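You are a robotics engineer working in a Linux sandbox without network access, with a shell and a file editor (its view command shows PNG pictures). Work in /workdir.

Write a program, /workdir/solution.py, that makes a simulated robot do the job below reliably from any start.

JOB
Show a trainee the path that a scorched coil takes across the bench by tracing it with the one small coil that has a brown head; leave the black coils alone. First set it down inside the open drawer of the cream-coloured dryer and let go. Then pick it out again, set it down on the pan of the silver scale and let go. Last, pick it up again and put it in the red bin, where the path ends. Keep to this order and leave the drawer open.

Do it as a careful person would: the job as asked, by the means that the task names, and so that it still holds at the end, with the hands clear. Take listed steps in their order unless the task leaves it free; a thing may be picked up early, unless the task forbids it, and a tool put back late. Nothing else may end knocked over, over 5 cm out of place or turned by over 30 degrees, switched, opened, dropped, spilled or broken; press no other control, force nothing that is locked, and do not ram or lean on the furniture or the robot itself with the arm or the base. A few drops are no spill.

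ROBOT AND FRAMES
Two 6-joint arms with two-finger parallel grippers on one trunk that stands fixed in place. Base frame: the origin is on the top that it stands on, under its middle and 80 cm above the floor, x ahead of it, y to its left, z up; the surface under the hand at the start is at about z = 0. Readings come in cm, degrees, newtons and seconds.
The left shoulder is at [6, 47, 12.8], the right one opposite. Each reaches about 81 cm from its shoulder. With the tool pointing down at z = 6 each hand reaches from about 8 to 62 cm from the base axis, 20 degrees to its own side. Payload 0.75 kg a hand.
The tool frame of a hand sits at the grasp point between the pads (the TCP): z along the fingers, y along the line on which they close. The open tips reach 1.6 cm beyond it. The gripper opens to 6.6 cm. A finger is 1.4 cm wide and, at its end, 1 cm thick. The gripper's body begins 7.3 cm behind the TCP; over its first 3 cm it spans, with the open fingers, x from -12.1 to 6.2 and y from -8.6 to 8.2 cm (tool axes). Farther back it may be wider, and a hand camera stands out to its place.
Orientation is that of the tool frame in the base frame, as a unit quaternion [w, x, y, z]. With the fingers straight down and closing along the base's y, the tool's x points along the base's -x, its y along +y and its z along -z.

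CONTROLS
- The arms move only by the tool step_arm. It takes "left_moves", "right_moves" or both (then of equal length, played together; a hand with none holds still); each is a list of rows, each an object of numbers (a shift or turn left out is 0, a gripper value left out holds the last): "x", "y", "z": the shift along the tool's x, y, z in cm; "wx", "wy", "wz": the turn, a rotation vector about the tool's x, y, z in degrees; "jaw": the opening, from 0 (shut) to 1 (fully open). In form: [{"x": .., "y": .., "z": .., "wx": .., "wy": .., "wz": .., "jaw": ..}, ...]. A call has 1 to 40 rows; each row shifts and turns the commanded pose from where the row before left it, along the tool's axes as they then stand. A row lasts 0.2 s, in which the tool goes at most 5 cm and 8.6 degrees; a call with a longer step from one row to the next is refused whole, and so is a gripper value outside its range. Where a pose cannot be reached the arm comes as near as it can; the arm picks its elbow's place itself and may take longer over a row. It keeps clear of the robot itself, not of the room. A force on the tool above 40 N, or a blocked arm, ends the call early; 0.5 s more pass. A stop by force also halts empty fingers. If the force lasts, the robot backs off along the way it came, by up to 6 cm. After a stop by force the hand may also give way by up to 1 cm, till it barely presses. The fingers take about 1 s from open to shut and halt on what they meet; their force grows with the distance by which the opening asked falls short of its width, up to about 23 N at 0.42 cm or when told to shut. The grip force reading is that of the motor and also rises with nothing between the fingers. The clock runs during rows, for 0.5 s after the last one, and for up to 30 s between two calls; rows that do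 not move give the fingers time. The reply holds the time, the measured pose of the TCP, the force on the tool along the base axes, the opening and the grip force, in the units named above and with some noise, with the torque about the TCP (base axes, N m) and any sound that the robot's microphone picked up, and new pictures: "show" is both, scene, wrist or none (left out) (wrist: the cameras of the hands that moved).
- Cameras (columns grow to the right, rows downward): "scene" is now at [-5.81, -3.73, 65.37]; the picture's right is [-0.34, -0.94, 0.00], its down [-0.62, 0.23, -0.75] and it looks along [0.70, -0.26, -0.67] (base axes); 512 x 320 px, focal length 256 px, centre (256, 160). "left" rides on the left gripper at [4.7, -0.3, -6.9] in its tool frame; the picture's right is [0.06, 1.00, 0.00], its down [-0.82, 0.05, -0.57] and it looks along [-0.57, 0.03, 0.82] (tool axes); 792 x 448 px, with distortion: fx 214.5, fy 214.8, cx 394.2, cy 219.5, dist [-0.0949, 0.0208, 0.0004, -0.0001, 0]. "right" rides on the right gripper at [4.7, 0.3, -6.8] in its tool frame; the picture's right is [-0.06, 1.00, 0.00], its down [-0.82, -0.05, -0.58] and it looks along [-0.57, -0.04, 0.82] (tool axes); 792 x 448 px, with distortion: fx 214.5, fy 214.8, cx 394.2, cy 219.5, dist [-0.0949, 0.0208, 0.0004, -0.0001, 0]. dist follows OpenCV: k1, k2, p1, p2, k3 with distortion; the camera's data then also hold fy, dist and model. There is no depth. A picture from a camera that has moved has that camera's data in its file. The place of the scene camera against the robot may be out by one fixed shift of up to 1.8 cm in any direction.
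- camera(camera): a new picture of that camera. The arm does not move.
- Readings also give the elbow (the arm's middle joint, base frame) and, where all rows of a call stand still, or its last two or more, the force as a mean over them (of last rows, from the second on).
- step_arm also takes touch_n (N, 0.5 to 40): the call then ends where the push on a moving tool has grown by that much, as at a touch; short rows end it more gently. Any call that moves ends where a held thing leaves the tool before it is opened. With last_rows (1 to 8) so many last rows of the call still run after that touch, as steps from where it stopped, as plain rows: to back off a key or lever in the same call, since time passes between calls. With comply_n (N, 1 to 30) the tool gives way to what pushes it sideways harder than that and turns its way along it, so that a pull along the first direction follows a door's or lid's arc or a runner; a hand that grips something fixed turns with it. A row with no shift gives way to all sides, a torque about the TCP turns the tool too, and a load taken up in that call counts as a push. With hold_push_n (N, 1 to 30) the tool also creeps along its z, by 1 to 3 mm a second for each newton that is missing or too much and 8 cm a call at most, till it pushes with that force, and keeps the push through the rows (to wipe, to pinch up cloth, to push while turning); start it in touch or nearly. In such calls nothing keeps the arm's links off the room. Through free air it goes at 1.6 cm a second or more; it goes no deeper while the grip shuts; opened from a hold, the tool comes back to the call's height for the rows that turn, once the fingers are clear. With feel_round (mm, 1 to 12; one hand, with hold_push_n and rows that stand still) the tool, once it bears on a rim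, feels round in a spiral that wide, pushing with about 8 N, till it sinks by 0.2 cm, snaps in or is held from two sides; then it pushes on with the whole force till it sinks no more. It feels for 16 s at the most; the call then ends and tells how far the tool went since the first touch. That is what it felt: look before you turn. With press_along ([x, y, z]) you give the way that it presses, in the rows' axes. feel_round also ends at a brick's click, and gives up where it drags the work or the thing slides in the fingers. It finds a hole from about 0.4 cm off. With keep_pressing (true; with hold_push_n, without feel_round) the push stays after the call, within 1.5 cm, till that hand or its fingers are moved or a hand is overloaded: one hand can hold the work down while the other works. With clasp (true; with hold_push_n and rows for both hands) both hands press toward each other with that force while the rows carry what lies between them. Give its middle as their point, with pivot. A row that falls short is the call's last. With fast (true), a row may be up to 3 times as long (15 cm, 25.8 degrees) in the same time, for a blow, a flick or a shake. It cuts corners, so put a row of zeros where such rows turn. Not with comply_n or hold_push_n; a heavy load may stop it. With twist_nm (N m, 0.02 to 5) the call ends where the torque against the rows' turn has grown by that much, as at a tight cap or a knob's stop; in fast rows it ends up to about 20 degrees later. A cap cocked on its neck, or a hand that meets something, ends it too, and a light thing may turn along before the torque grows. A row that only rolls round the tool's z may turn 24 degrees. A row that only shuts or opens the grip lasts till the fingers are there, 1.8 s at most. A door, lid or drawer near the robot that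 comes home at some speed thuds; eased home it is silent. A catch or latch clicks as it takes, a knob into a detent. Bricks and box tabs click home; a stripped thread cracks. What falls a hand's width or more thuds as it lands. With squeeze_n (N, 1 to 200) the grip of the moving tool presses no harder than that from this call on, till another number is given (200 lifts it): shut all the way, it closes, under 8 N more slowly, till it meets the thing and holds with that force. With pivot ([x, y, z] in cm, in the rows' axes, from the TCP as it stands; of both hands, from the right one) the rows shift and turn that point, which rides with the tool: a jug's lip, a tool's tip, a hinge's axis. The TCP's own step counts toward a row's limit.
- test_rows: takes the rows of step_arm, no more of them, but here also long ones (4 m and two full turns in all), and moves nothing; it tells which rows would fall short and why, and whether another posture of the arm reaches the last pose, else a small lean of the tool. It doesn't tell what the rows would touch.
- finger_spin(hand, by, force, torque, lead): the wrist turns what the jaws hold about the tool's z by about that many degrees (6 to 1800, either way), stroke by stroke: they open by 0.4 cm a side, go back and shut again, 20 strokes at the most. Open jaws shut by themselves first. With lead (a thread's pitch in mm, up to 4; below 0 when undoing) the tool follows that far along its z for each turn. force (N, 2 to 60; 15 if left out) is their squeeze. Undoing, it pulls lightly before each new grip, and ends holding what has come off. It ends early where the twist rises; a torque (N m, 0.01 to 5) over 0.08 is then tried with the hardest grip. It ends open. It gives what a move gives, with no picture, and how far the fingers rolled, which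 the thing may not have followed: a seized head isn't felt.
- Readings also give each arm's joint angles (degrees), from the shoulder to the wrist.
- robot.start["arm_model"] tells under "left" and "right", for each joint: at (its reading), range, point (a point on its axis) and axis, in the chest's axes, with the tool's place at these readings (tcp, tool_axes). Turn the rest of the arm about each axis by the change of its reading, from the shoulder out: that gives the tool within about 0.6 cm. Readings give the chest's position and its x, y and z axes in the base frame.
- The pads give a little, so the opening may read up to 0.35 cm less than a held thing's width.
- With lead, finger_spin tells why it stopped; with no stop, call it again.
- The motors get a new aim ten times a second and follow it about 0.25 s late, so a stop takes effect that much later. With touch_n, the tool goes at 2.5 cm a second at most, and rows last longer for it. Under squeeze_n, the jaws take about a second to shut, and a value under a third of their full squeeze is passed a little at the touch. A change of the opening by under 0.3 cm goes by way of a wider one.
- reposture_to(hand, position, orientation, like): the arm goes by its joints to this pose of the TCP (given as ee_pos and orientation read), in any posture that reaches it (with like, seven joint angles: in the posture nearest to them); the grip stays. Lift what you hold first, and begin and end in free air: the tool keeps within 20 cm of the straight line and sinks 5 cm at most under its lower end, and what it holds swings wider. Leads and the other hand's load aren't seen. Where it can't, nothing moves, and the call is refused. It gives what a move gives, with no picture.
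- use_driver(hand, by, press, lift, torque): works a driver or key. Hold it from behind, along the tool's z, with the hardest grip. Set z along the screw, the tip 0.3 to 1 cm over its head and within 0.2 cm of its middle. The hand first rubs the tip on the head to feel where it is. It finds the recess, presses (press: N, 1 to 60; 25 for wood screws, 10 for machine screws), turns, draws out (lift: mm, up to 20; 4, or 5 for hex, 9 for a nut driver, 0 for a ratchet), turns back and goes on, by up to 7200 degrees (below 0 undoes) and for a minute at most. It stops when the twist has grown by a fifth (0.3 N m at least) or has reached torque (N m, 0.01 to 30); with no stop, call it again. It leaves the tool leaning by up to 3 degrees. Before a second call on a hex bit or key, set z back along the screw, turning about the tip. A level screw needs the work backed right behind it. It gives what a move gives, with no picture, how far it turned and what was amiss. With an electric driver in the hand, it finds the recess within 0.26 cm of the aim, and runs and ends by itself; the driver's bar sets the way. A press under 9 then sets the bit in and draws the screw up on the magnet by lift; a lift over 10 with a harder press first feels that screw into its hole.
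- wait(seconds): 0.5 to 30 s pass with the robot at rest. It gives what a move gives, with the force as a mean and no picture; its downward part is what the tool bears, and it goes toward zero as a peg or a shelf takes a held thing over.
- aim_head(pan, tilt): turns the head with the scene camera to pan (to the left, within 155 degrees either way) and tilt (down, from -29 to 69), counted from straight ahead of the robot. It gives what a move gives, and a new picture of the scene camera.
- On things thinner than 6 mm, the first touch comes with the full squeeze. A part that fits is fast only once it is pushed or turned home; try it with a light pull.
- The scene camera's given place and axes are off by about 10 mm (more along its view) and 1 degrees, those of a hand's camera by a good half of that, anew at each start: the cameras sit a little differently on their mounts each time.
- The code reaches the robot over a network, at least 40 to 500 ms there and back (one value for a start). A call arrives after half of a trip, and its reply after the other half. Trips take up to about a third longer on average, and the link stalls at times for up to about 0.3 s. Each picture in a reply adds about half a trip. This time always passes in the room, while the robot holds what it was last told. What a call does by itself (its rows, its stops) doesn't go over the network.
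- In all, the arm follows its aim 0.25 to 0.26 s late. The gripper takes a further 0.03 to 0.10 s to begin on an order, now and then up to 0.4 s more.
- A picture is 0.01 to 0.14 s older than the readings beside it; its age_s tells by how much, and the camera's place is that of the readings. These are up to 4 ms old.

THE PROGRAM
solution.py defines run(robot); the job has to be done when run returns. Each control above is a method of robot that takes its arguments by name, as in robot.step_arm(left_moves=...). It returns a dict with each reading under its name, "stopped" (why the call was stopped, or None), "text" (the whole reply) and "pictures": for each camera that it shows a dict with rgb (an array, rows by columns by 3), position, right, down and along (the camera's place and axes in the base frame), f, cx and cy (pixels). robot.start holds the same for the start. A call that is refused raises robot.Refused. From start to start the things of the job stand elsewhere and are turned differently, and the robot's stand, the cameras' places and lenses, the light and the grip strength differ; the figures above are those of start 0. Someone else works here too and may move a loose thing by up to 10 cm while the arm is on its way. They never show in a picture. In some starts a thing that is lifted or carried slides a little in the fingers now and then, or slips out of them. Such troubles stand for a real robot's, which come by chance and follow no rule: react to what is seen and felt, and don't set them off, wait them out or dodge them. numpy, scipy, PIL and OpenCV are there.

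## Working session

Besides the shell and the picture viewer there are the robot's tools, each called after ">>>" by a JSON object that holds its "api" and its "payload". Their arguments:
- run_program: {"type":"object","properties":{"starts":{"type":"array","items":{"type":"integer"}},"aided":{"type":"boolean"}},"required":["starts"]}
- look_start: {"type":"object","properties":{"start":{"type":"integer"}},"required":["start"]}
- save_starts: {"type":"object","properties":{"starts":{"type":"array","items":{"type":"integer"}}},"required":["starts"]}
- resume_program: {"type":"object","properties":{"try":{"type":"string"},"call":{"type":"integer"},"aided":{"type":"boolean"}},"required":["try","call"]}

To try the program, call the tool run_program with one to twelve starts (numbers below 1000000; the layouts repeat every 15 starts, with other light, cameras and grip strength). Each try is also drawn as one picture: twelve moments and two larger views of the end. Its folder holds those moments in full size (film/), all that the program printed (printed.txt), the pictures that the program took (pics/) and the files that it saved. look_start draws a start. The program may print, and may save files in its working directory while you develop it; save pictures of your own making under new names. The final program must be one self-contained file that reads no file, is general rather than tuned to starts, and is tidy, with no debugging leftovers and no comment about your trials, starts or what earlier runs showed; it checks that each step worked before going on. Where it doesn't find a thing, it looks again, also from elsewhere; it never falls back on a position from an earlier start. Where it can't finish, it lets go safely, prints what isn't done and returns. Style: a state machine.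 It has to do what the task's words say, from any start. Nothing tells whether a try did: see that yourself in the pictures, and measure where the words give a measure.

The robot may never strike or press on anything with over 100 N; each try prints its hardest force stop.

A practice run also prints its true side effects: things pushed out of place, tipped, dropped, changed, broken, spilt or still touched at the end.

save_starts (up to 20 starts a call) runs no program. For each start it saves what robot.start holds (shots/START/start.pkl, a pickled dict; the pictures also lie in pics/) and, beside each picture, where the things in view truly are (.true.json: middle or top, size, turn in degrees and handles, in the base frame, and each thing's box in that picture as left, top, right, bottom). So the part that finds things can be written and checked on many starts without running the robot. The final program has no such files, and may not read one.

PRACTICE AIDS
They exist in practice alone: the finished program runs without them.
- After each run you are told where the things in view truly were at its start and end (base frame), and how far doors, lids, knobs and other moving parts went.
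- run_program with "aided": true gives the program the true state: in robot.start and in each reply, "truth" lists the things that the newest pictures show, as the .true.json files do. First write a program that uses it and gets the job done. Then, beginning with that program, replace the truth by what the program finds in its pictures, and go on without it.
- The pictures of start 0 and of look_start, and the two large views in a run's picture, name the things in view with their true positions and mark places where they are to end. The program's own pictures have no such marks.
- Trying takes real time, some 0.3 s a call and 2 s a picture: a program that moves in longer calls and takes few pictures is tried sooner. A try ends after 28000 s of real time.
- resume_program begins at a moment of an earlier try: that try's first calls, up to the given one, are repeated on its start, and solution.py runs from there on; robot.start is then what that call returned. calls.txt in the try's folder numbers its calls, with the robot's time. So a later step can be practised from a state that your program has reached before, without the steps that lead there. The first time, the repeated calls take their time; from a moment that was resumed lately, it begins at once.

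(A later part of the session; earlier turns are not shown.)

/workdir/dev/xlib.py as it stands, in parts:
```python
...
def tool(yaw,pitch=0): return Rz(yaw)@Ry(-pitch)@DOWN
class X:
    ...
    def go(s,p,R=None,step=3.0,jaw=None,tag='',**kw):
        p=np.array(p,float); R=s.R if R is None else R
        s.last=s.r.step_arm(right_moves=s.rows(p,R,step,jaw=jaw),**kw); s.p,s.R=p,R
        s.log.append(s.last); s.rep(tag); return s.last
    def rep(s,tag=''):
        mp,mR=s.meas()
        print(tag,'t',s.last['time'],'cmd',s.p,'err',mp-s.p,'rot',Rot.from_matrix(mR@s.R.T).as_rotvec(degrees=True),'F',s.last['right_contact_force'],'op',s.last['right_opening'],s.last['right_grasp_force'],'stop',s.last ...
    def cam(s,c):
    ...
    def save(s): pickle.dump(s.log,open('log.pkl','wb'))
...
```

View /workdir/pics/m3.png

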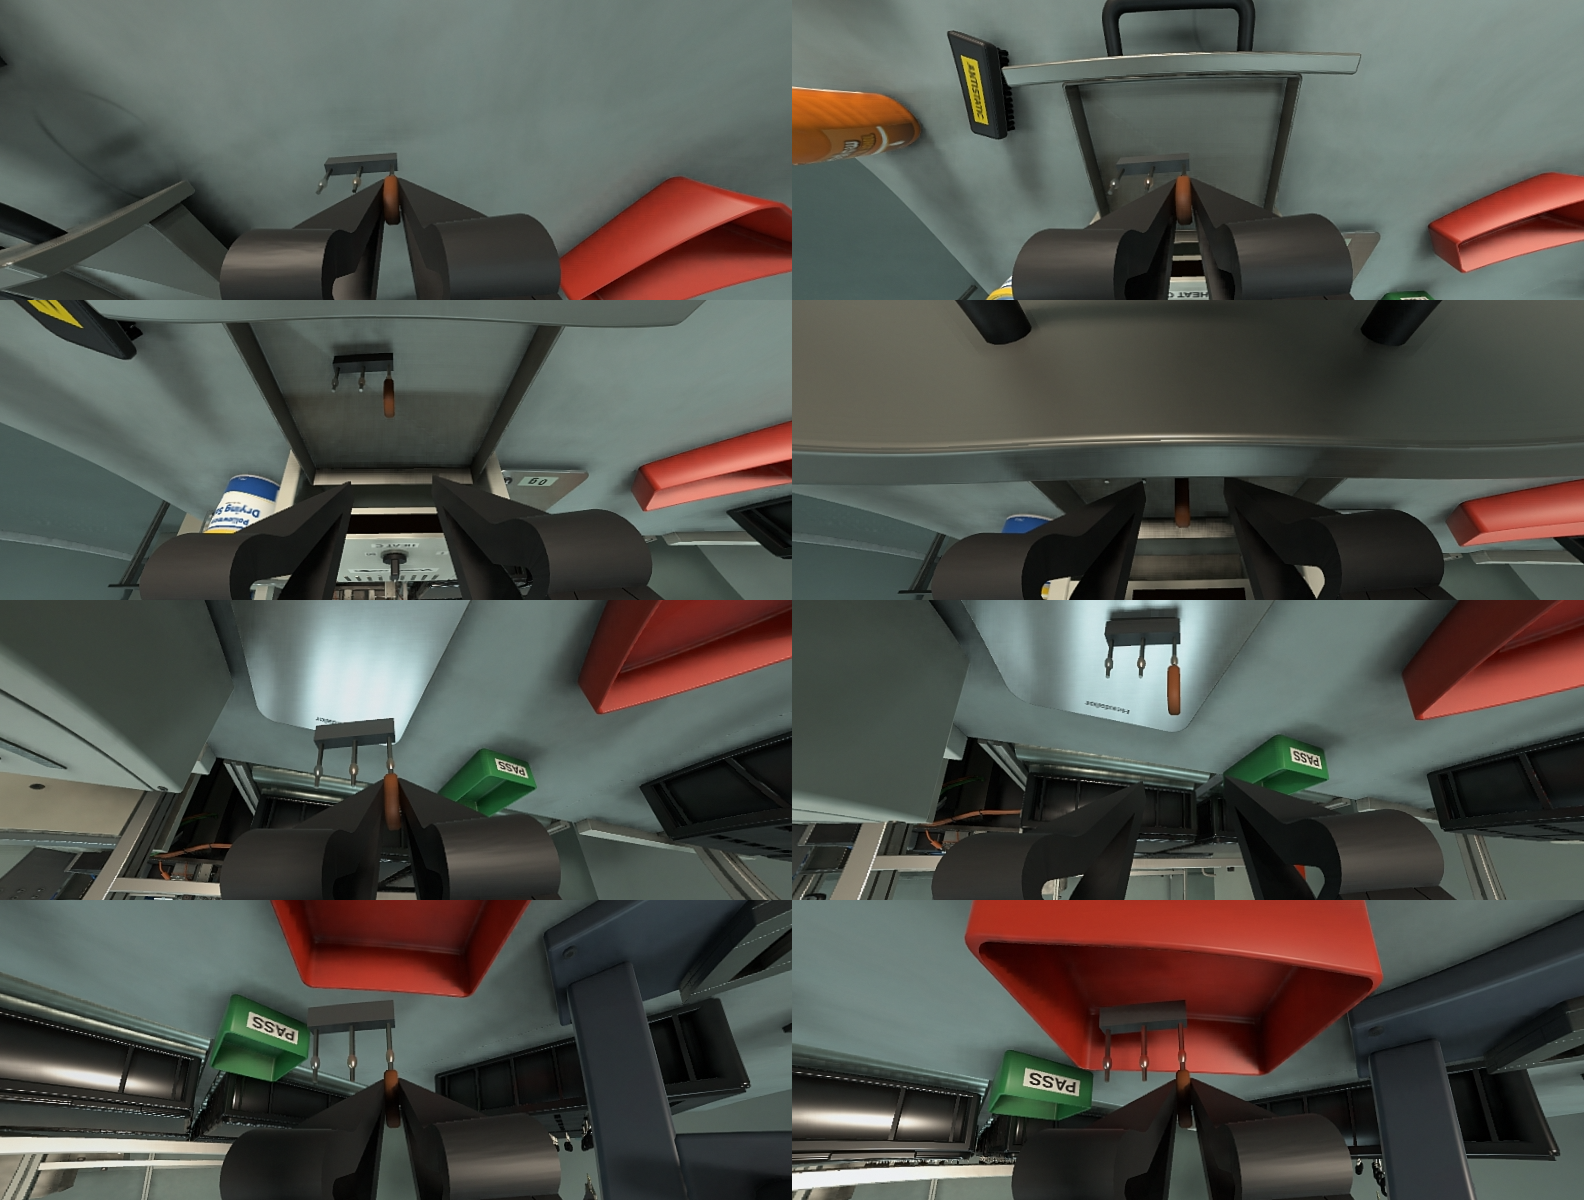

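```bash
cd /workdir; cat > dev/e3.py <<'E'
def run(robot):
    x=X(robot)
    def head(p,t):
        x.last=robot.aim_head(pan=p,tilt=t); x.log.append(x.last)
    try:
        x.go([31,-47,32],tool(0,0),show='wrist')
        head(-45,50); head(-20,58); head(10,55); head(0,69); head(-70,65)
        head(-25,25)
        x.go([32,-22,38],tool(45,30))
        x.go([32,-22,38],tool(64,30),show='scene')
        x.go([32,-22,30],tool(64,0),show='scene')
        x.go([32,-22,30],tool(-26,0),show='both')
        x.go([32,-22,30],tool(-26,0),jaw=0.3,show='scene')
        x.go([32,-22,20],tool(-60,0),jaw=1,show='wrist')
        x.go([32,-22,14],tool(-60,15),jaw=1,show='wrist')
        x.go([22,-35,20],tool(-30,0),show='wrist')
        x.go([22,-49,18],tool(0,0),show='wrist')
        x.go([38,-49,28],tool(0,0),show='wrist')
        x.go([48,-49,32],tool(0,0),show='wrist')
        x.go([58,-26,22],tool(0,0),show='wrist')
        x.go([56,-22,14],tool(0,0),show='wrist')
        x.go([46,-3,22],tool(45,10),show='wrist')
        x.go([30,-10,25],tool(90,10),show='wrist')
        x.go([25,-20,22],tool(130,10),show='wrist')
        x.go([25,-20,22],tool(150,25),show='wrist')
        x.go([25,-25,22],tool(60,0))
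        x.go([28,-30,22],tool(-60,0))
        x.go([28,-30,20],tool(-110,0),show='wrist')
    finally: x.save()
E
cat dev/xlib.py dev/e3.py > solution.py
```

```text
(no output)
```

>>> {"api": "run_program", "payload": {"starts": [0], "aided": true}}

```text
start 0: the program ran to its end; ended at 53 s after 27 calls; force stops 0; side effects: none; picture: runs/005_start0/film.png
truly, at the start (base frame, cm): coil part middle [29.2, -22.0, 3.4], turned 73.0 degrees; dryer drawer tray top [35.0, -49.0, 3.0], turned -90.0 degrees; parts scale pan top [60.6, -25.5, 1.8], turned -90.0 degrees; reject bin middle [46.9, 0.5, 2.5], turned -138.0 degrees; coil part middle [38.4, 48.8, 14.2], turned -92.0 degrees; coil part middle [47.2, 48.6, 14.2], turned -91.0 degrees; coil part middle [47.1, 42.5, 14.2], turned -91.0 degrees; coil part middle [47.3, 54.7, 14.2], turned -91.0 degrees; coil part middle [29.5, 42.9, 14.2], turned -91.0 degrees; coil part middle [38.2, 36.6, 14.2], turned -91.0 degrees; coil part middle [29.7, 55.0, 14.2], turned -91.0 degrees; coil part middle [38.7, 61.0, 14.2], turned -91.0 degrees; coil part middle [47.0, 36.5, 14.2], turned -91.0 degrees; dryer power switch middle [48.0, -40.5, 15.6], turned to 0.0 degrees (shut 0.0, open 90.0); coil part middle [29.8, 61.2, 14.2], turned -90.0 degrees; rework tray middle [45.0, 48.5, 6.0], turned -91.0 degrees
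truly, at the end (base frame, cm): coil part middle [29.2, -22.0, 3.4], turned 73.0 degrees; parts scale pan top [60.6, -25.5, 1.8], turned -90.0 degrees; reject bin middle [46.9, 0.5, 2.5], turned -138.0 degrees; coil part middle [38.4, 48.8, 14.2], turned -92.0 degrees; coil part middle [47.2, 48.6, 14.2], turned -91.0 degrees; coil part middle [47.1, 42.5, 14.2], turned -91.0 degrees; coil part middle [47.3, 54.7, 14.2], turned -91.0 degrees; coil part middle [29.5, 42.9, 14.2], turned -91.0 degrees; coil part middle [38.2, 36.6, 14.2], turned -91.0 degrees; coil part middle [29.7, 55.0, 14.2], turned -91.0 degrees; coil part middle [38.7, 61.0, 14.2], turned -91.0 degrees; coil part middle [47.0, 36.5, 14.2], turned -91.0 degrees; coil part middle [29.8, 61.2, 14.2], turned -90.0 degrees; rework tray middle [45.0, 48.5, 6.0], turned -91.0 degrees; dryer drawer middle [30.5, -49.0, 4.9], slid to 16.0 (shut 0.0, open 16.0); dryer power switch middle [48.0, -40.5, 15.6], turned to 0.0 degrees (shut 0.0, open 90.0)
truly, parts that move: dryer power switch turns from 0 (shut) to 90 (open) degrees: 0 at the start, 0 to 0 on the way, 0 at the end; dryer heat switch turns from 0 (shut) to 90 (open) degrees: 0 at the start, 0 to 0 on the way, 0 at the end; parts scale tare button slides from 0 (shut) to 2 (open) mm: -0 at the start, -0 to -0 on the way, -0 at the end; dryer drawer slides from 0 (shut) to 160 (open) mm: 160 at the start, 160 to 160 on the way, 160 at the end; dryer start button slides from 0 (shut) to 4 (open) mm: -0 at the start, -0 to -0 on the way, -0 at the end; press lever turns from 0 (shut) to 65 (open) degrees: -0 at the start, -0 to -0 on the way, -0 at the end; tenth test probe slides from 0 (shut) to 6 (open) mm: -0 at the start, -0 to -0 on the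 way, -0 at the end
 t 1.6 cmd [ 31. -47.  32.] err [ 0.22  0.08 -0.52] rot [0.23 1.03 0.11] F [1.2, 0.6, -7.2] op 6.59 0.0 stop None
 t 13.5 cmd [ 32. -22.  38.] err [-0.19 -0.41 -0.09] rot [-0.14  0.52 -0.33] F [-5.5, -6.4, -9.1] op 6.59 0.0 stop None
 t 14.7 cmd [ 32. -22.  38.] err [-0.23 -0.15  0.01] rot [ 0.03 -0.45 -0.18] F [-7.2, -3.5, -10.2] op 6.59 0.0 stop None
 t 16.4 cmd [ 32. -22.  30.] err [-0.06 -0.15  0.17] rot [ 0.41 -0.01 -0.24] F [-7.8, -8.4, -9.7] op 6.59 0.1 stop None
 t 19.7 cmd [ 32. -22.  30.] err [-0.01 -0.12  0.06] rot [-0.27 -0.17  0.23] F [-5.9, -9.0, -8.8] op 6.59 0.0 stop None
 t 21.2 cmd [ 32. -22.  30.] err [ 0.03 -0.07  0.07] rot [-0.19 -0.31  0.12] F [-3.8, -5.0, -3.6] op 1.93 0.1 stop None
 t 23.0 cmd [ 32. -22.  20.] err [ 0.1   0.17 -0.32] rot [-0.84  0.61  0.67] F [6.4, 6.7, 4.1] op 6.61 0.0 stop None
 t 24.3 cmd [ 32. -22.  14.] err [ 0.07 -0.02  0.49] rot [ 0.59 -0.21 -0.1 ] F [1.7, 0.3, 5.6] op 6.61 0.0 stop None
 t 26.1 cmd [ 22. -35.  20.] err [ 0.17  0.24 -0.13] rot [-0.2  -0.3   0.09] F [5.9, 5.4, 3.2] op 6.61 0.0 stop None
 t 27.8 cmd [ 22. -49.  18.] err [0.08 0.12 0.04] rot [0.11 0.11 0.11] F [7.1, -0.5, 5.7] op 6.61 0.0 stop None
 t 29.9 cmd [ 38. -49.  28.] err [-0.3  -0.14 -0.11] rot [0.34 0.   0.  ] F [-10.7, -0.6, -7.7] op 6.61 0.1 stop None
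 t 31.4 cmd [ 48. -49.  32.] err [-0.18 -0.21 -0.03] rot [0.34 0.23 0.  ] F [-15.3, 0.9, -12.2] op 6.61 0.1 stop None
 t 33.5 cmd [ 58. -26.  22.] err [-2.65 -6.05  2.53] rot [0.23 0.23 0.11] F [-6.9, -2.2, -0.9] op 6.61 0.0 stop None
 t 35.0 cmd [ 56. -22.  14.] err [-2.54 -6.06  0.95] rot [-0.57  2.06  0.  ] F [22.6, 8.4, 3.0] op 6.61 0.0 stop None
 t 37.3 cmd [46. -3. 22.] err [-2.73 -6.18  2.51] rot [-0.29  0.09 -0.43] F [-15.1, -15.5, -9.4] op 6.61 0.1 stop None
 t 39.4 cmd [ 30. -10.  25.] err [-2.24 -5.69  1.84] rot [-0.91  0.05 -0.57] F [8.2, 9.5, 5.0] op 6.61 0.1 stop None
 t 41.2 cmd [ 25. -20.  22.] err [-2.54 -5.61  2.33] rot [-0.55 -0.12 -0.07] F [5.9, 8.3, 3.1] op 6.61 0.0 stop None
 t 42.7 cmd [ 25. -20.  22.] err [-2.94 -6.07  2.44] rot [-0.24 -0.78 -0.16] F [-7.7, -4.8, -6.5] op 6.61 0.0 stop None
 t 46.2 cmd [ 25. -25.  22.] err [-2.57 -5.85  2.31] rot [-0.31  0.08 -0.16] F [6.1, 4.9, 1.7] op 6.61 0.0 stop None
 t 50.4 cmd [ 28. -30.  22.] err [-2.62 -5.88  2.39] rot [-0.06 -0.1   0.51] F [7.3, 5.6, 3.7] op 6.61 0.0 stop None
 t 52.6 cmd [ 28. -30.  20.] err [-2.64 -5.91  2.46] rot [0.06 0.32 0.3 ] F [6.8, 5.2, 5.2] op 6.61 0.1 stop None
```

```bash
cd /workdir/runs/005_start0; python3 -c "
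import cv2,numpy as np,pickle
L=pickle.load(open('log.pkl','rb'))
for r in L:
    if r.get('time')==33.5: print(r['text'][:300], [ (k,r[k]) for k in r if k not in L[1]])
print([(i,list(r['pictures'])) for i,r in enumerate(L)])
print(L[2]['text'][-200:], L[2]['time'],L[3]['time'])
ims=[L[n]['pictures']['scene']['rgb'][:,:,::-1] for n in [2,3,4,5,6,7]]
top=np.vstack([np.hstack(ims[i*3:i*3+3]) for i in range(2)])
ims=[cv2.resize(L[n]['pictures']['scene']['rgb'][40:232,160:352,::-1],(384,384),interpolation=cv2.INTER_CUBIC) for n in [9,10,11,12]]
cv2.imwrite('../../pics/m1.png',np.vstack([top,np.hstack(ims)]))
"
```

```text
time: 33.5
left_ee_pos: [39.67, 47.12, 27.85]
left_orientation: [-0.005, 0.0, 1.0, 0.001]
left_contact_force: [-0.4, -0.8, 0.3]
left_moment: [0.03, -0.02, -0.02]
left_opening: 6.58
left_grasp_force: 0.1
left_joint angles: [-0.1, -3.2, 0.0, 84.2, -0.1, 99.7, -0.1]
left_elbow: [10.21, 46.84, 43.31]
ri [('right hand out of reach, approached as far as the arm can', 'row 7 (row 7: the arm is stretched; short by 1.1 cm and 0.0 degrees)')]
[(0, ['scene', 'right', 'left']), (1, ['right']), (2, ['scene']), (3, ['scene']), (4, ['scene']), (5, ['scene']), (6, ['scene']), (7, ['scene']), (8, []), (9, ['scene']), (10, ['scene']), (11, ['scene', 'right']), (12, ['scene']), (13, ['right']), (14, ['right']), (15, ['right']), (16, ['right']), (17, ['right']), (18, ['right']), (19, ['right']), (20, ['right']), (21, ['right']), (22, ['right']), (23, ['right']), (24, ['right']), (25, []), (26, []), (27, ['right'])]
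-17.4, 0.0, 91.3, 0.3, 107.1, -0.2]
right_elbow: [2.65, -46.94, 43.05]
chest position: [-0.01, 0.01, 12.8]
chest axes: [[1.0, 0.0, 0.0], [0.0, 1.0, 0.0], [0.0, 0.0, 1.0]]
head pan, tilt: [-44.9, 49.9] 3.1 4.6
```

View /workdir/pics/m1.png

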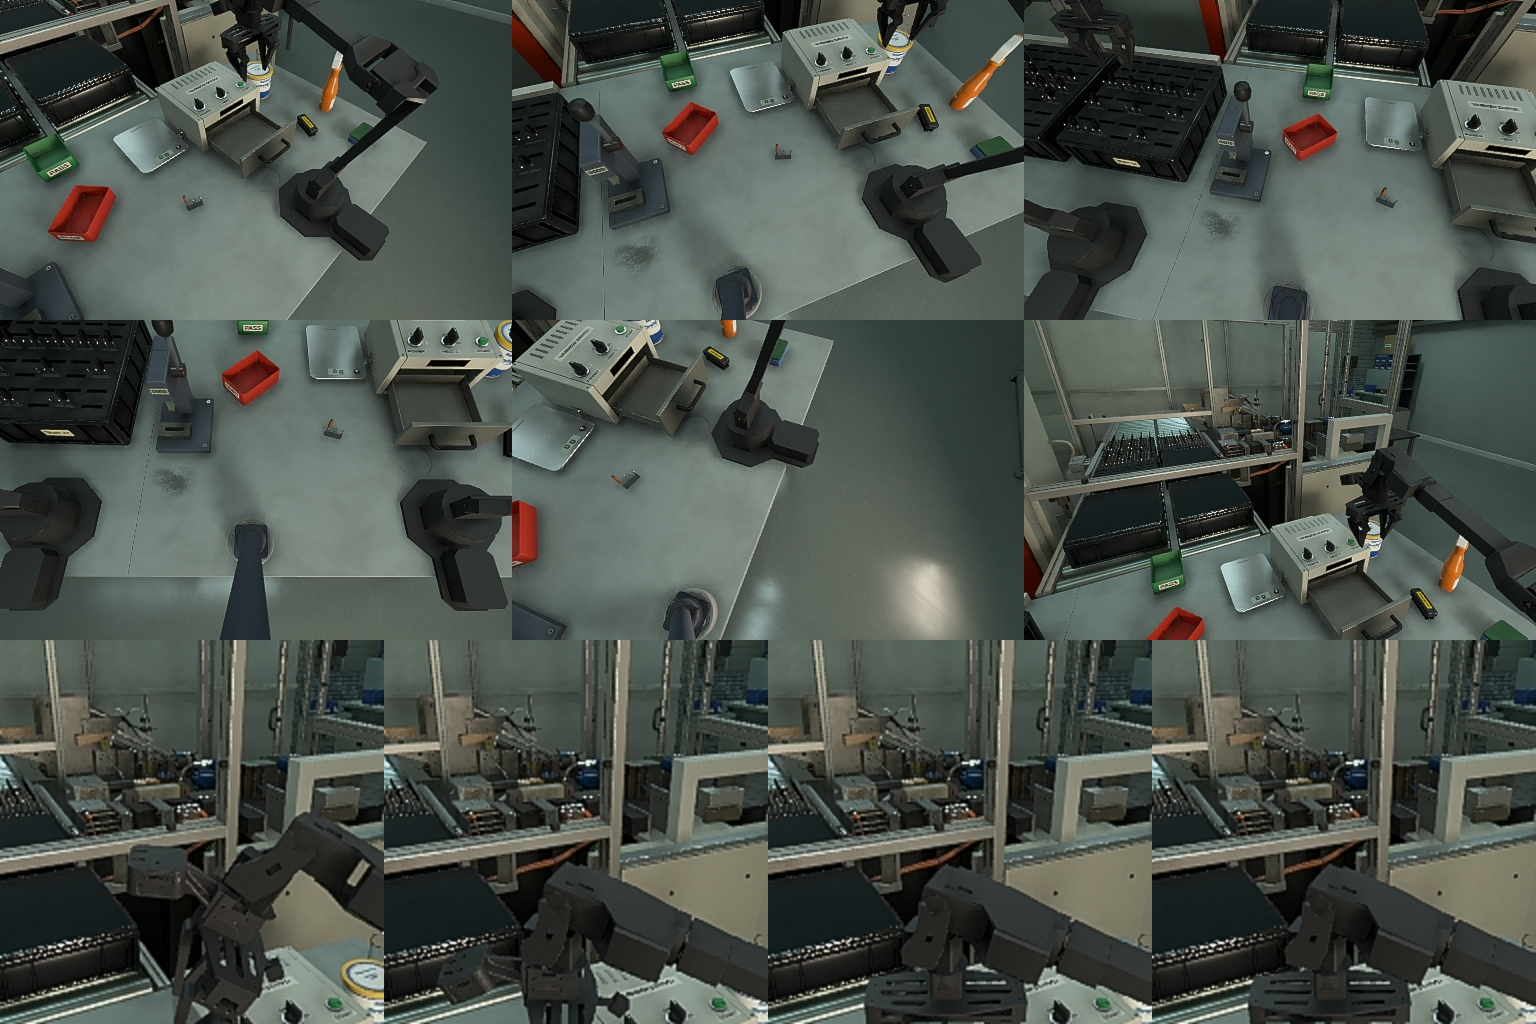

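```bash
cd /workdir/runs/005_start0; python3 -c "
import cv2,numpy as np,pickle
L=pickle.load(open('log.pkl','rb'))
ims=[L[n]['pictures']['right']['rgb'][:360,:,::-1] for n in [1,14,16,17,20,22,24,27]]
cv2.imwrite('../../pics/m1.png',np.vstack([np.hstack(ims[i*2:i*2+2]) for i in range(4)])[:,:])
"
```

```text
(no output)
```

View /workdir/pics/m1.png

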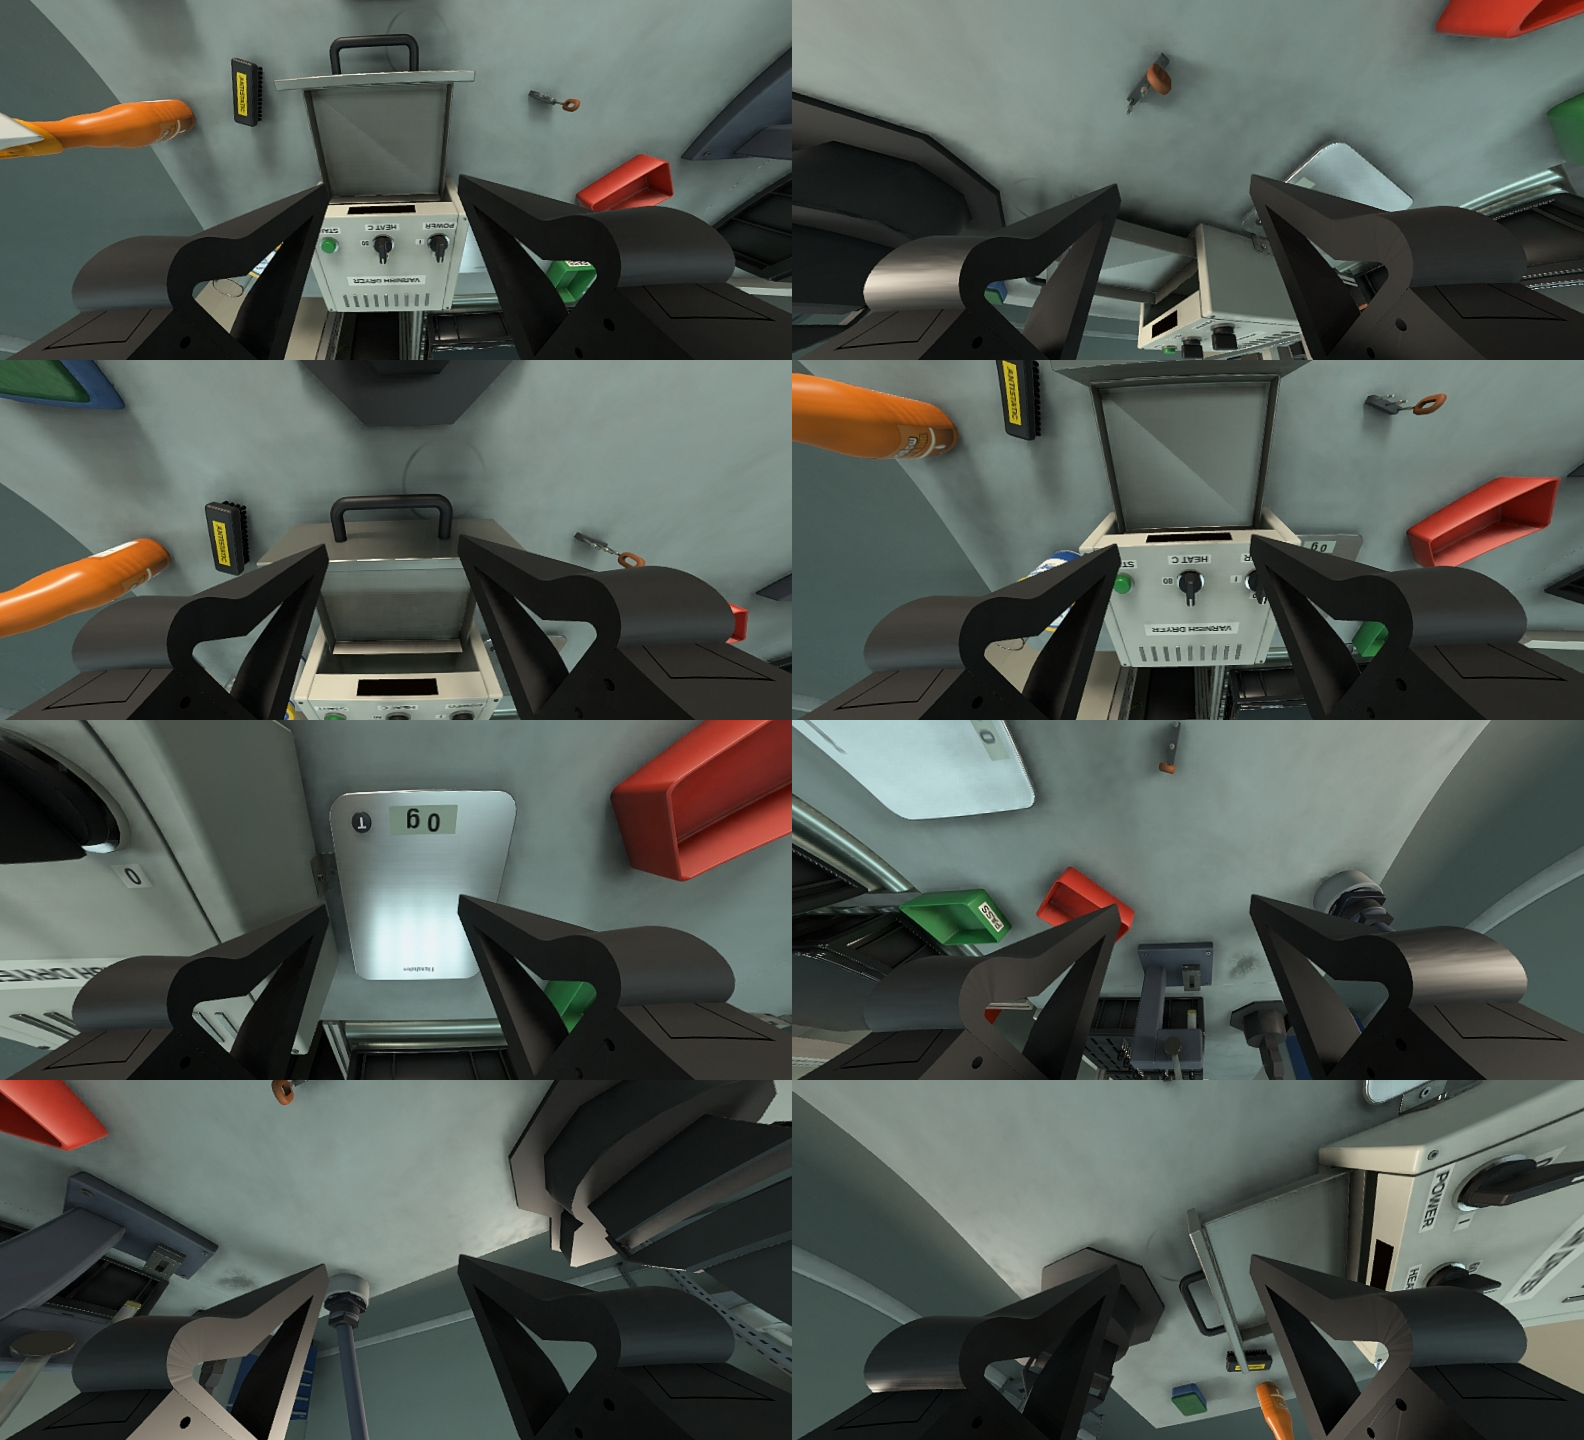

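```bash
cd /workdir; cat > dev/util.py <<'E'
import numpy as np,cv2,pickle,json,glob
from scipy.spatial.transform import Rotation as Rot
np.set_printoptions(precision=2,suppress=True,linewidth=170)
def quatR(q): return Rot.from_quat([q[1],q[2],q[3],q[0]]).as_matrix()
def proj(p,P):
    R=np.array([p['right'],p['down'],p['along']]);c=(np.asarray(P,float)-p['position'])@R.T
    x=c[...,:2]/np.maximum(c[...,2:],1e-3)
    if 'dist' in p:
        k1,k2,p1,p2,k3=p['dist'];r2=(x**2).sum(-1,keepdims=True);x=x*(1+k1*r2+k2*r2*r2)
    return x*[p['f'],p.get('fy',p['f'])]+[p['cx'],p['cy']]
def ray(p,uv):
    K=np.array([[p['f'],0,p['cx']],[0,p.get('fy',p['f']),p['cy']],[0,0,1]])
    x=cv2.undistortPointsIter(np.array(uv,float).reshape(-1,1,2),K,np.array(p.get('dist',np.zeros(5)),float),None,None,(3,50,1e-9))[:,0]
    return np.c_[x,np.ones(len(x))]@np.array([p['right'],p['down'],p['along']])
def tri(obs):
    A=np.zeros((3,3));b=np.zeros(3);rs=[]
    for p,uv in obs:
        d=ray(p,uv)[0];d/=np.linalg.norm(d);M=np.eye(3)-np.outer(d,d);A+=M;b+=M@p['position'];rs.append((M,p['position']))
    X=np.linalg.solve(A,b);return X,[round(float(np.linalg.norm(M@(X-o))),2) for M,o in rs]
def topview(p,z,x0,x1,y0,y1,k=14,grid=5):
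    xs=x1-np.arange(int((x1-x0)*k))/k;ys=y1-np.arange(int((y1-y0)*k))/k
    P=np.stack(np.broadcast_arrays(xs[:,None],ys[None,:],z),-1);uv=proj(p,P).astype(np.float32)
    im=cv2.remap(np.ascontiguousarray(p['rgb'][:,:,::-1]),uv[...,0],uv[...,1],cv2.INTER_CUBIC)
    for x in range(int(np.ceil(x0/grid))*grid,int(x1)+1,grid):
        for y in range(int(np.ceil(y0/grid))*grid,int(y1)+1,grid): cv2.circle(im,(int((y1-y)*k),int((x1-x)*k)),1,(0,255,255),-1)
        cv2.putText(im,str(x),(0,int((x1-x)*k)),0,0.35,(0,255,255))
    for y in range(int(np.ceil(y0/grid))*grid,int(y1)+1,grid): cv2.putText(im,str(y),(int((y1-y)*k)-8,10),0,0.35,(0,255,255))
    return im
def tile(ims,n,name):
    h=max(i.shape[0] for i in ims);w=max(i.shape[1] for i in ims)
    ims=[cv2.copyMakeBorder(i,0,h-i.shape[0],0,w-i.shape[1],0) for i in ims]
    while len(ims)%n: ims.append(ims[0]*0)
    cv2.imwrite(f'/workdir/pics/{name}.png',np.vstack([np.hstack(ims[i:i+n]) for i in range(0,len(ims),n)]))
E
cat > t3.py <<'E'
import sys;sys.path.insert(0,'dev')
from util import *
L=pickle.load(open('runs/003_start0/log.pkl','rb'))
# finger stereo: pictures at three openings
ims=[]
for r in L:
    if 'right' in r['pictures'] and r.get('time') in (9.9,11.2,12.5):
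        print(r['right_opening'])
        im=r['pictures']['right']['rgb'][160:380,220:570,::-1]
        im=np.uint8(255*(im/255.)**0.55)
        im=cv2.resize(im,None,fx=2.2,fy=2.2,interpolation=cv2.INTER_CUBIC)
        for u in range(220,570,20):
            for v in range(160,380,20): cv2.circle(im,(int((u-220+.5)*2.2),int((v-160+.5)*2.2)),1,(0,255,255),-1)
            cv2.putText(im,str(u),(int((u-220)*2.2)-10,12),0,0.35,(0,255,255))
        for v in range(180,380,20): cv2.putText(im,str(v),(0,int((v-160)*2.2)),0,0.35,(0,255,255))
        ims.append(im)
tile(ims[:2],2,'m1')
L=pickle.load(open('runs/005_start0/log.pkl','rb'))
P=lambda n,c='right':L[n]['pictures'][c]
tile([topview(P(1),3,18,52,-66,-32),topview(P(1),14,38,72,-66,-32),topview(P(20),1.8,42,76,-42,-8),topview(P(5,'scene'),1.5,15,49,0,34),topview(P(5,'scene'),0,-16,18,-17,17),topview(P(5,'scene'),1,-16,18,-64,-30)],3,'m2')
E
python3 t3.py
```

```text
6.59
3.27
0.0
```

View /workdir/pics/m1.png

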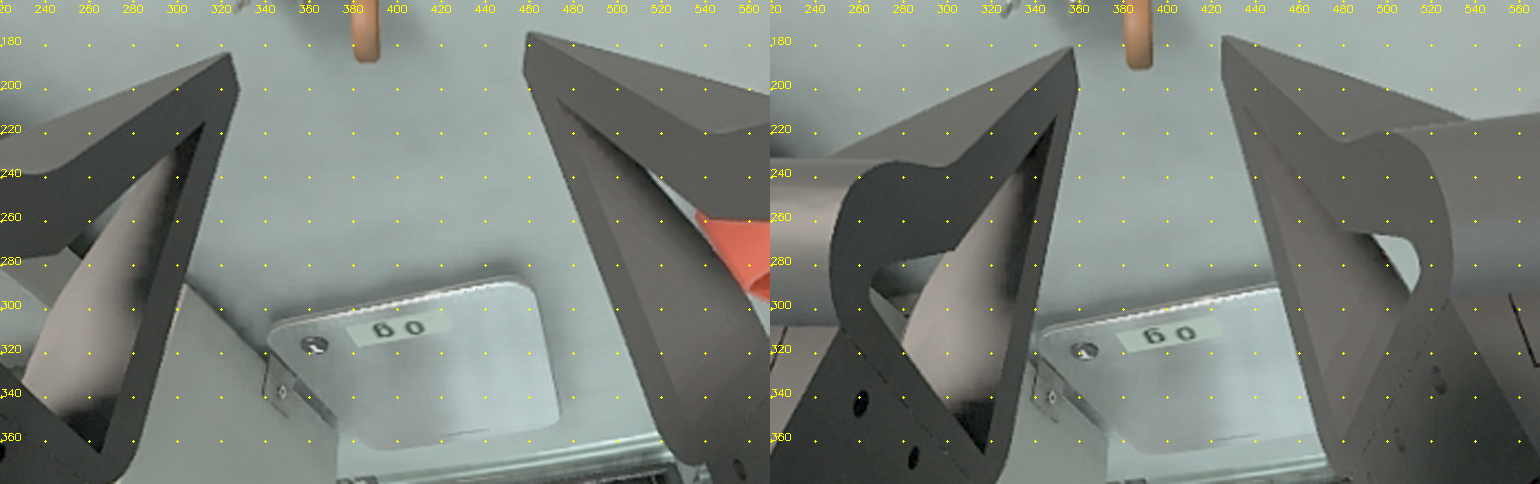

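View /workdir/pics/m2.png

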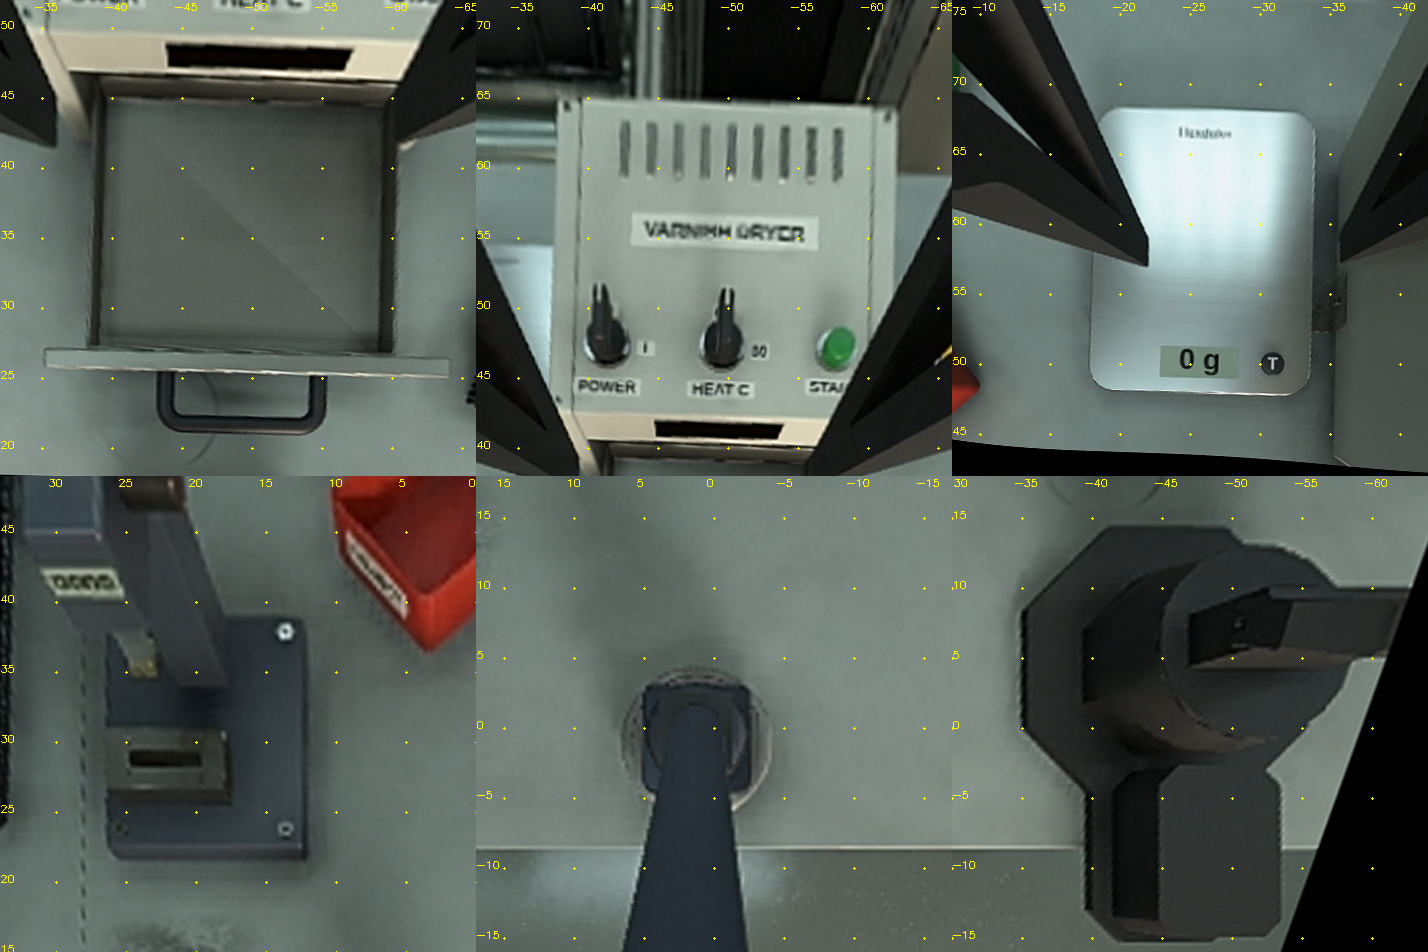

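```bash
cd /workdir; cat > t4.py <<'E'
import sys;sys.path.insert(0,'dev')
from util import *
from scipy.optimize import least_squares
L=pickle.load(open('runs/003_start0/log.pkl','rb'))
r=L[0];p=r['pictures']['right'];R=quatR(r['right_orientation'])
o=R.T@(p['position']-r['right_ee_pos']);ax=np.array([p['right'],p['down'],p['along']])@R
data=[(6.59,-1,(324.5,183.3),(328.5,200),(220,229.5),(281,366)),(6.59,1,(459,173.8),(457,192),(569,203),(517,355)),
(3.27,-1,(357.3,181),(360,198),(248,230.5),(329,360)),(3.27,1,(425,175.5),(424.7,193),(537,213.5),(468,355))]
def res(v):
    q=dict(p);q['position']=o+v[:3];a=ax@Rot.from_rotvec(v[3:6],degrees=True).as_matrix();q['right'],q['down'],q['along']=a
    out=list(v[3:6]/0.5*0.5)
    for op,s,A,B,C,D in data:
        f=lambda P:np.array([P[0],s*(op/2+P[1]),P[2]])
        A3=f([v[6],v[11],1.6]);B3=f([-v[6],v[11],1.6]);C3=f([v[7],v[8],-2]);D3=f([v[9],v[10],-2])
        out+=list(proj(q,A3)-A)+list(proj(q,B3)-B)
        for X,Y,uv in((A3,C3,C),(B3,D3,D)):
            n=np.cross(X-q['position'],Y-q['position']);d=ray(q,uv)[0];out.append(215*n@d/np.linalg.norm(n)/np.linalg.norm(d))
    return out
s=least_squares(res,[0,0,0,0,0,0,.5,1,1,-1,0,0]);print(s.x,np.array(s.fun),o)
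# colours
import colorsys
for st in range(14):
    S=pickle.load(open(f'shots/{st}/start.pkl','rb'));row=[]
    for cam in('scene','right'):
        im=S['pictures'][cam]['rgb'].astype(float)+4;a=np.log(im[...,0]/im[...,1]);b=np.log(im[...,1]/im[...,2])
        m=im.mean(-1)>70;a0,b0=np.median(a[m]),np.median(b[m]);row.append(f'{cam} wb {a0:.2f} {b0:.2f}');a-=a0;b-=b0
        for t in json.load(open(f'shots/{st}/pics/000_{cam}.true.json'))['things']:
            if 'box' in t and (t['name']=='reject bin' or t['name']=='coil part' and t['centre'][2]<5):
                x0,y0,x1,y1=np.maximum(t['box'],0);aa,bb=a[y0:y1,x0:x1],b[y0:y1,x0:x1];k=aa>0.3
                if k.sum()>2: row.append(f"{t['name'][:4]} n{k.sum()} a{np.percentile(aa[k],[50,90])} b{np.percentile(bb[k],[10,50,90])}")
    print(st,' | '.join(row))
E
python3 t4.py
```

```text
[ 0.02  0.26 -1.2   0.04 -0.04 -1.01  0.48  0.83  2.63 -1.83  0.4   0.03] [ 0.04 -0.04 -1.01 -0.23  0.16  0.48  0.23 -1.22  0.51 -0.14 -0.18  0.23 -0.68 -1.28  0.6  -0.41 -0.21  0.13 -0.08  0.57 -0.25 -0.22  0.32  0.09  0.42  0.63 -0.35] [ 4.78  0.25 -6.89]
0 scene wb -0.11 0.06 | coil n21 a[0.43 0.49] b[0.16 0.23 0.37] | reje n1887 a[1.25 1.64] b[0.08 0.21 0.48] | right wb -0.12 0.05 | coil n141 a[0.53 0.62] b[0.24 0.36 0.49] | reje n3331 a[1.23 1.63] b[0.09 0.21 0.39]
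1 scene wb -0.09 0.08 | coil n47 a[0.44 0.71] b[0.14 0.24 0.73] | reje n2395 a[1.02 1.52] b[0.01 0.07 0.51] | right wb -0.11 0.07 | reje n9090 a[1.01 1.37] b[-0.    0.16  0.37]
2 scene wb -0.01 0.11 | coil n32 a[0.44 0.81] b[0.16 0.29 1.02] | reje n1819 a[0.97 1.41] b[0.01 0.06 0.42] | right wb -0.03 0.09 | reje n5796 a[1.02 1.33] b[0.04 0.11 0.38]
3 scene wb -0.06 0.08 | coil n12 a[0.38 0.54] b[0.17 0.24 0.59] | reje n1306 a[1.25 1.62] b[0.07 0.25 0.54] | right wb -0.04 0.08 | coil n94 a[0.48 0.58] b[0.23 0.34 0.48] | reje n3494 a[1.23 1.47] b[0.13 0.25 0.36]
4 scene wb -0.13 0.03 | coil n30 a[0.44 0.67] b[0.17 0.28 0.52] | reje n1783 a[0.86 1.43] b[-0.02  0.03  0.39] | right wb -0.07 0.08
5 scene wb -0.05 0.07 | coil n11 a[0.43 0.48] b[0.15 0.26 0.42] | reje n1494 a[0.94 1.28] b[0.01 0.05 0.29] | right wb -0.08 0.07 | coil n53 a[0.45 0.5 ] b[0.17 0.26 0.32] | reje n7687 a[1.11 1.53] b[0.02 0.18 0.44]
6 scene wb -0.10 0.04 | coil n28 a[0.47 0.66] b[0.16 0.24 0.4 ] | reje n1282 a[1.18 1.51] b[0.07 0.21 0.41] | right wb -0.14 0.03 | coil n63 a[0.45 0.51] b[0.16 0.3  0.36]
7 scene wb -0.08 0.02 | coil n41 a[0.45 0.65] b[0.16 0.26 0.47] | reje n1966 a[1.12 1.48] b[0.04 0.12 0.4 ] | right wb -0.09 0.02 | reje n14188 a[1.14 1.53] b[0.08 0.17 0.36]
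8 scene wb -0.12 -0.00 | coil n23 a[0.45 0.58] b[0.18 0.24 0.46] | reje n2756 a[1.06 1.53] b[0.02 0.09 0.47] | right wb -0.10 0.03 | reje n711 a[0.52 0.7 ] b[0.03 0.06 0.09]
9 scene wb -0.05 0.08 | coil n5 a[0.35 0.37] b[0.12 0.14 0.17] | reje n839 a[0.97 1.2 ] b[0.03 0.13 0.26] | right wb -0.10 0.04 | coil n124 a[0.52 0.59] b[0.2  0.34 0.44]
10 scene wb -0.07 0.05 | coil n35 a[0.47 0.72] b[0.23 0.32 0.78] | reje n3342 a[1.02 1.5 ] b[0.02 0.08 0.42] | right wb -0.08 0.06 | reje n827 a[0.85 1.  ] b[0.03 0.1  0.15]
11 scene wb -0.07 0.05 | coil n22 a[0.4  0.64] b[0.18 0.33 0.54] | reje n1467 a[1.08 1.33] b[0.09 0.2  0.31] | right wb -0.07 0.03 | coil n78 a[0.43 0.48] b[0.22 0.29 0.32] | reje n3645 a[1.22 1.53] b[0.09 0.22 0.34]
12 scene wb -0.03 0.06 | coil n36 a[0.47 0.78] b[0.18 0.31 0.8 ] | reje n2924 a[0.95 1.6 ] b[0.01 0.07 0.55] | right wb -0.10 0.03 | reje n7073 a[1.01 1.49] b[0.04 0.12 0.41]
13 scene wb -0.13 0.01 | coil n24 a[0.46 0.69] b[0.16 0.24 0.44] | reje n1566 a[1.08 1.36] b[0.02 0.09 0.33] | right wb -0.09 0.02 | reje n7988 a[0.85 1.54] b[-0.02  0.05  0.39]
```

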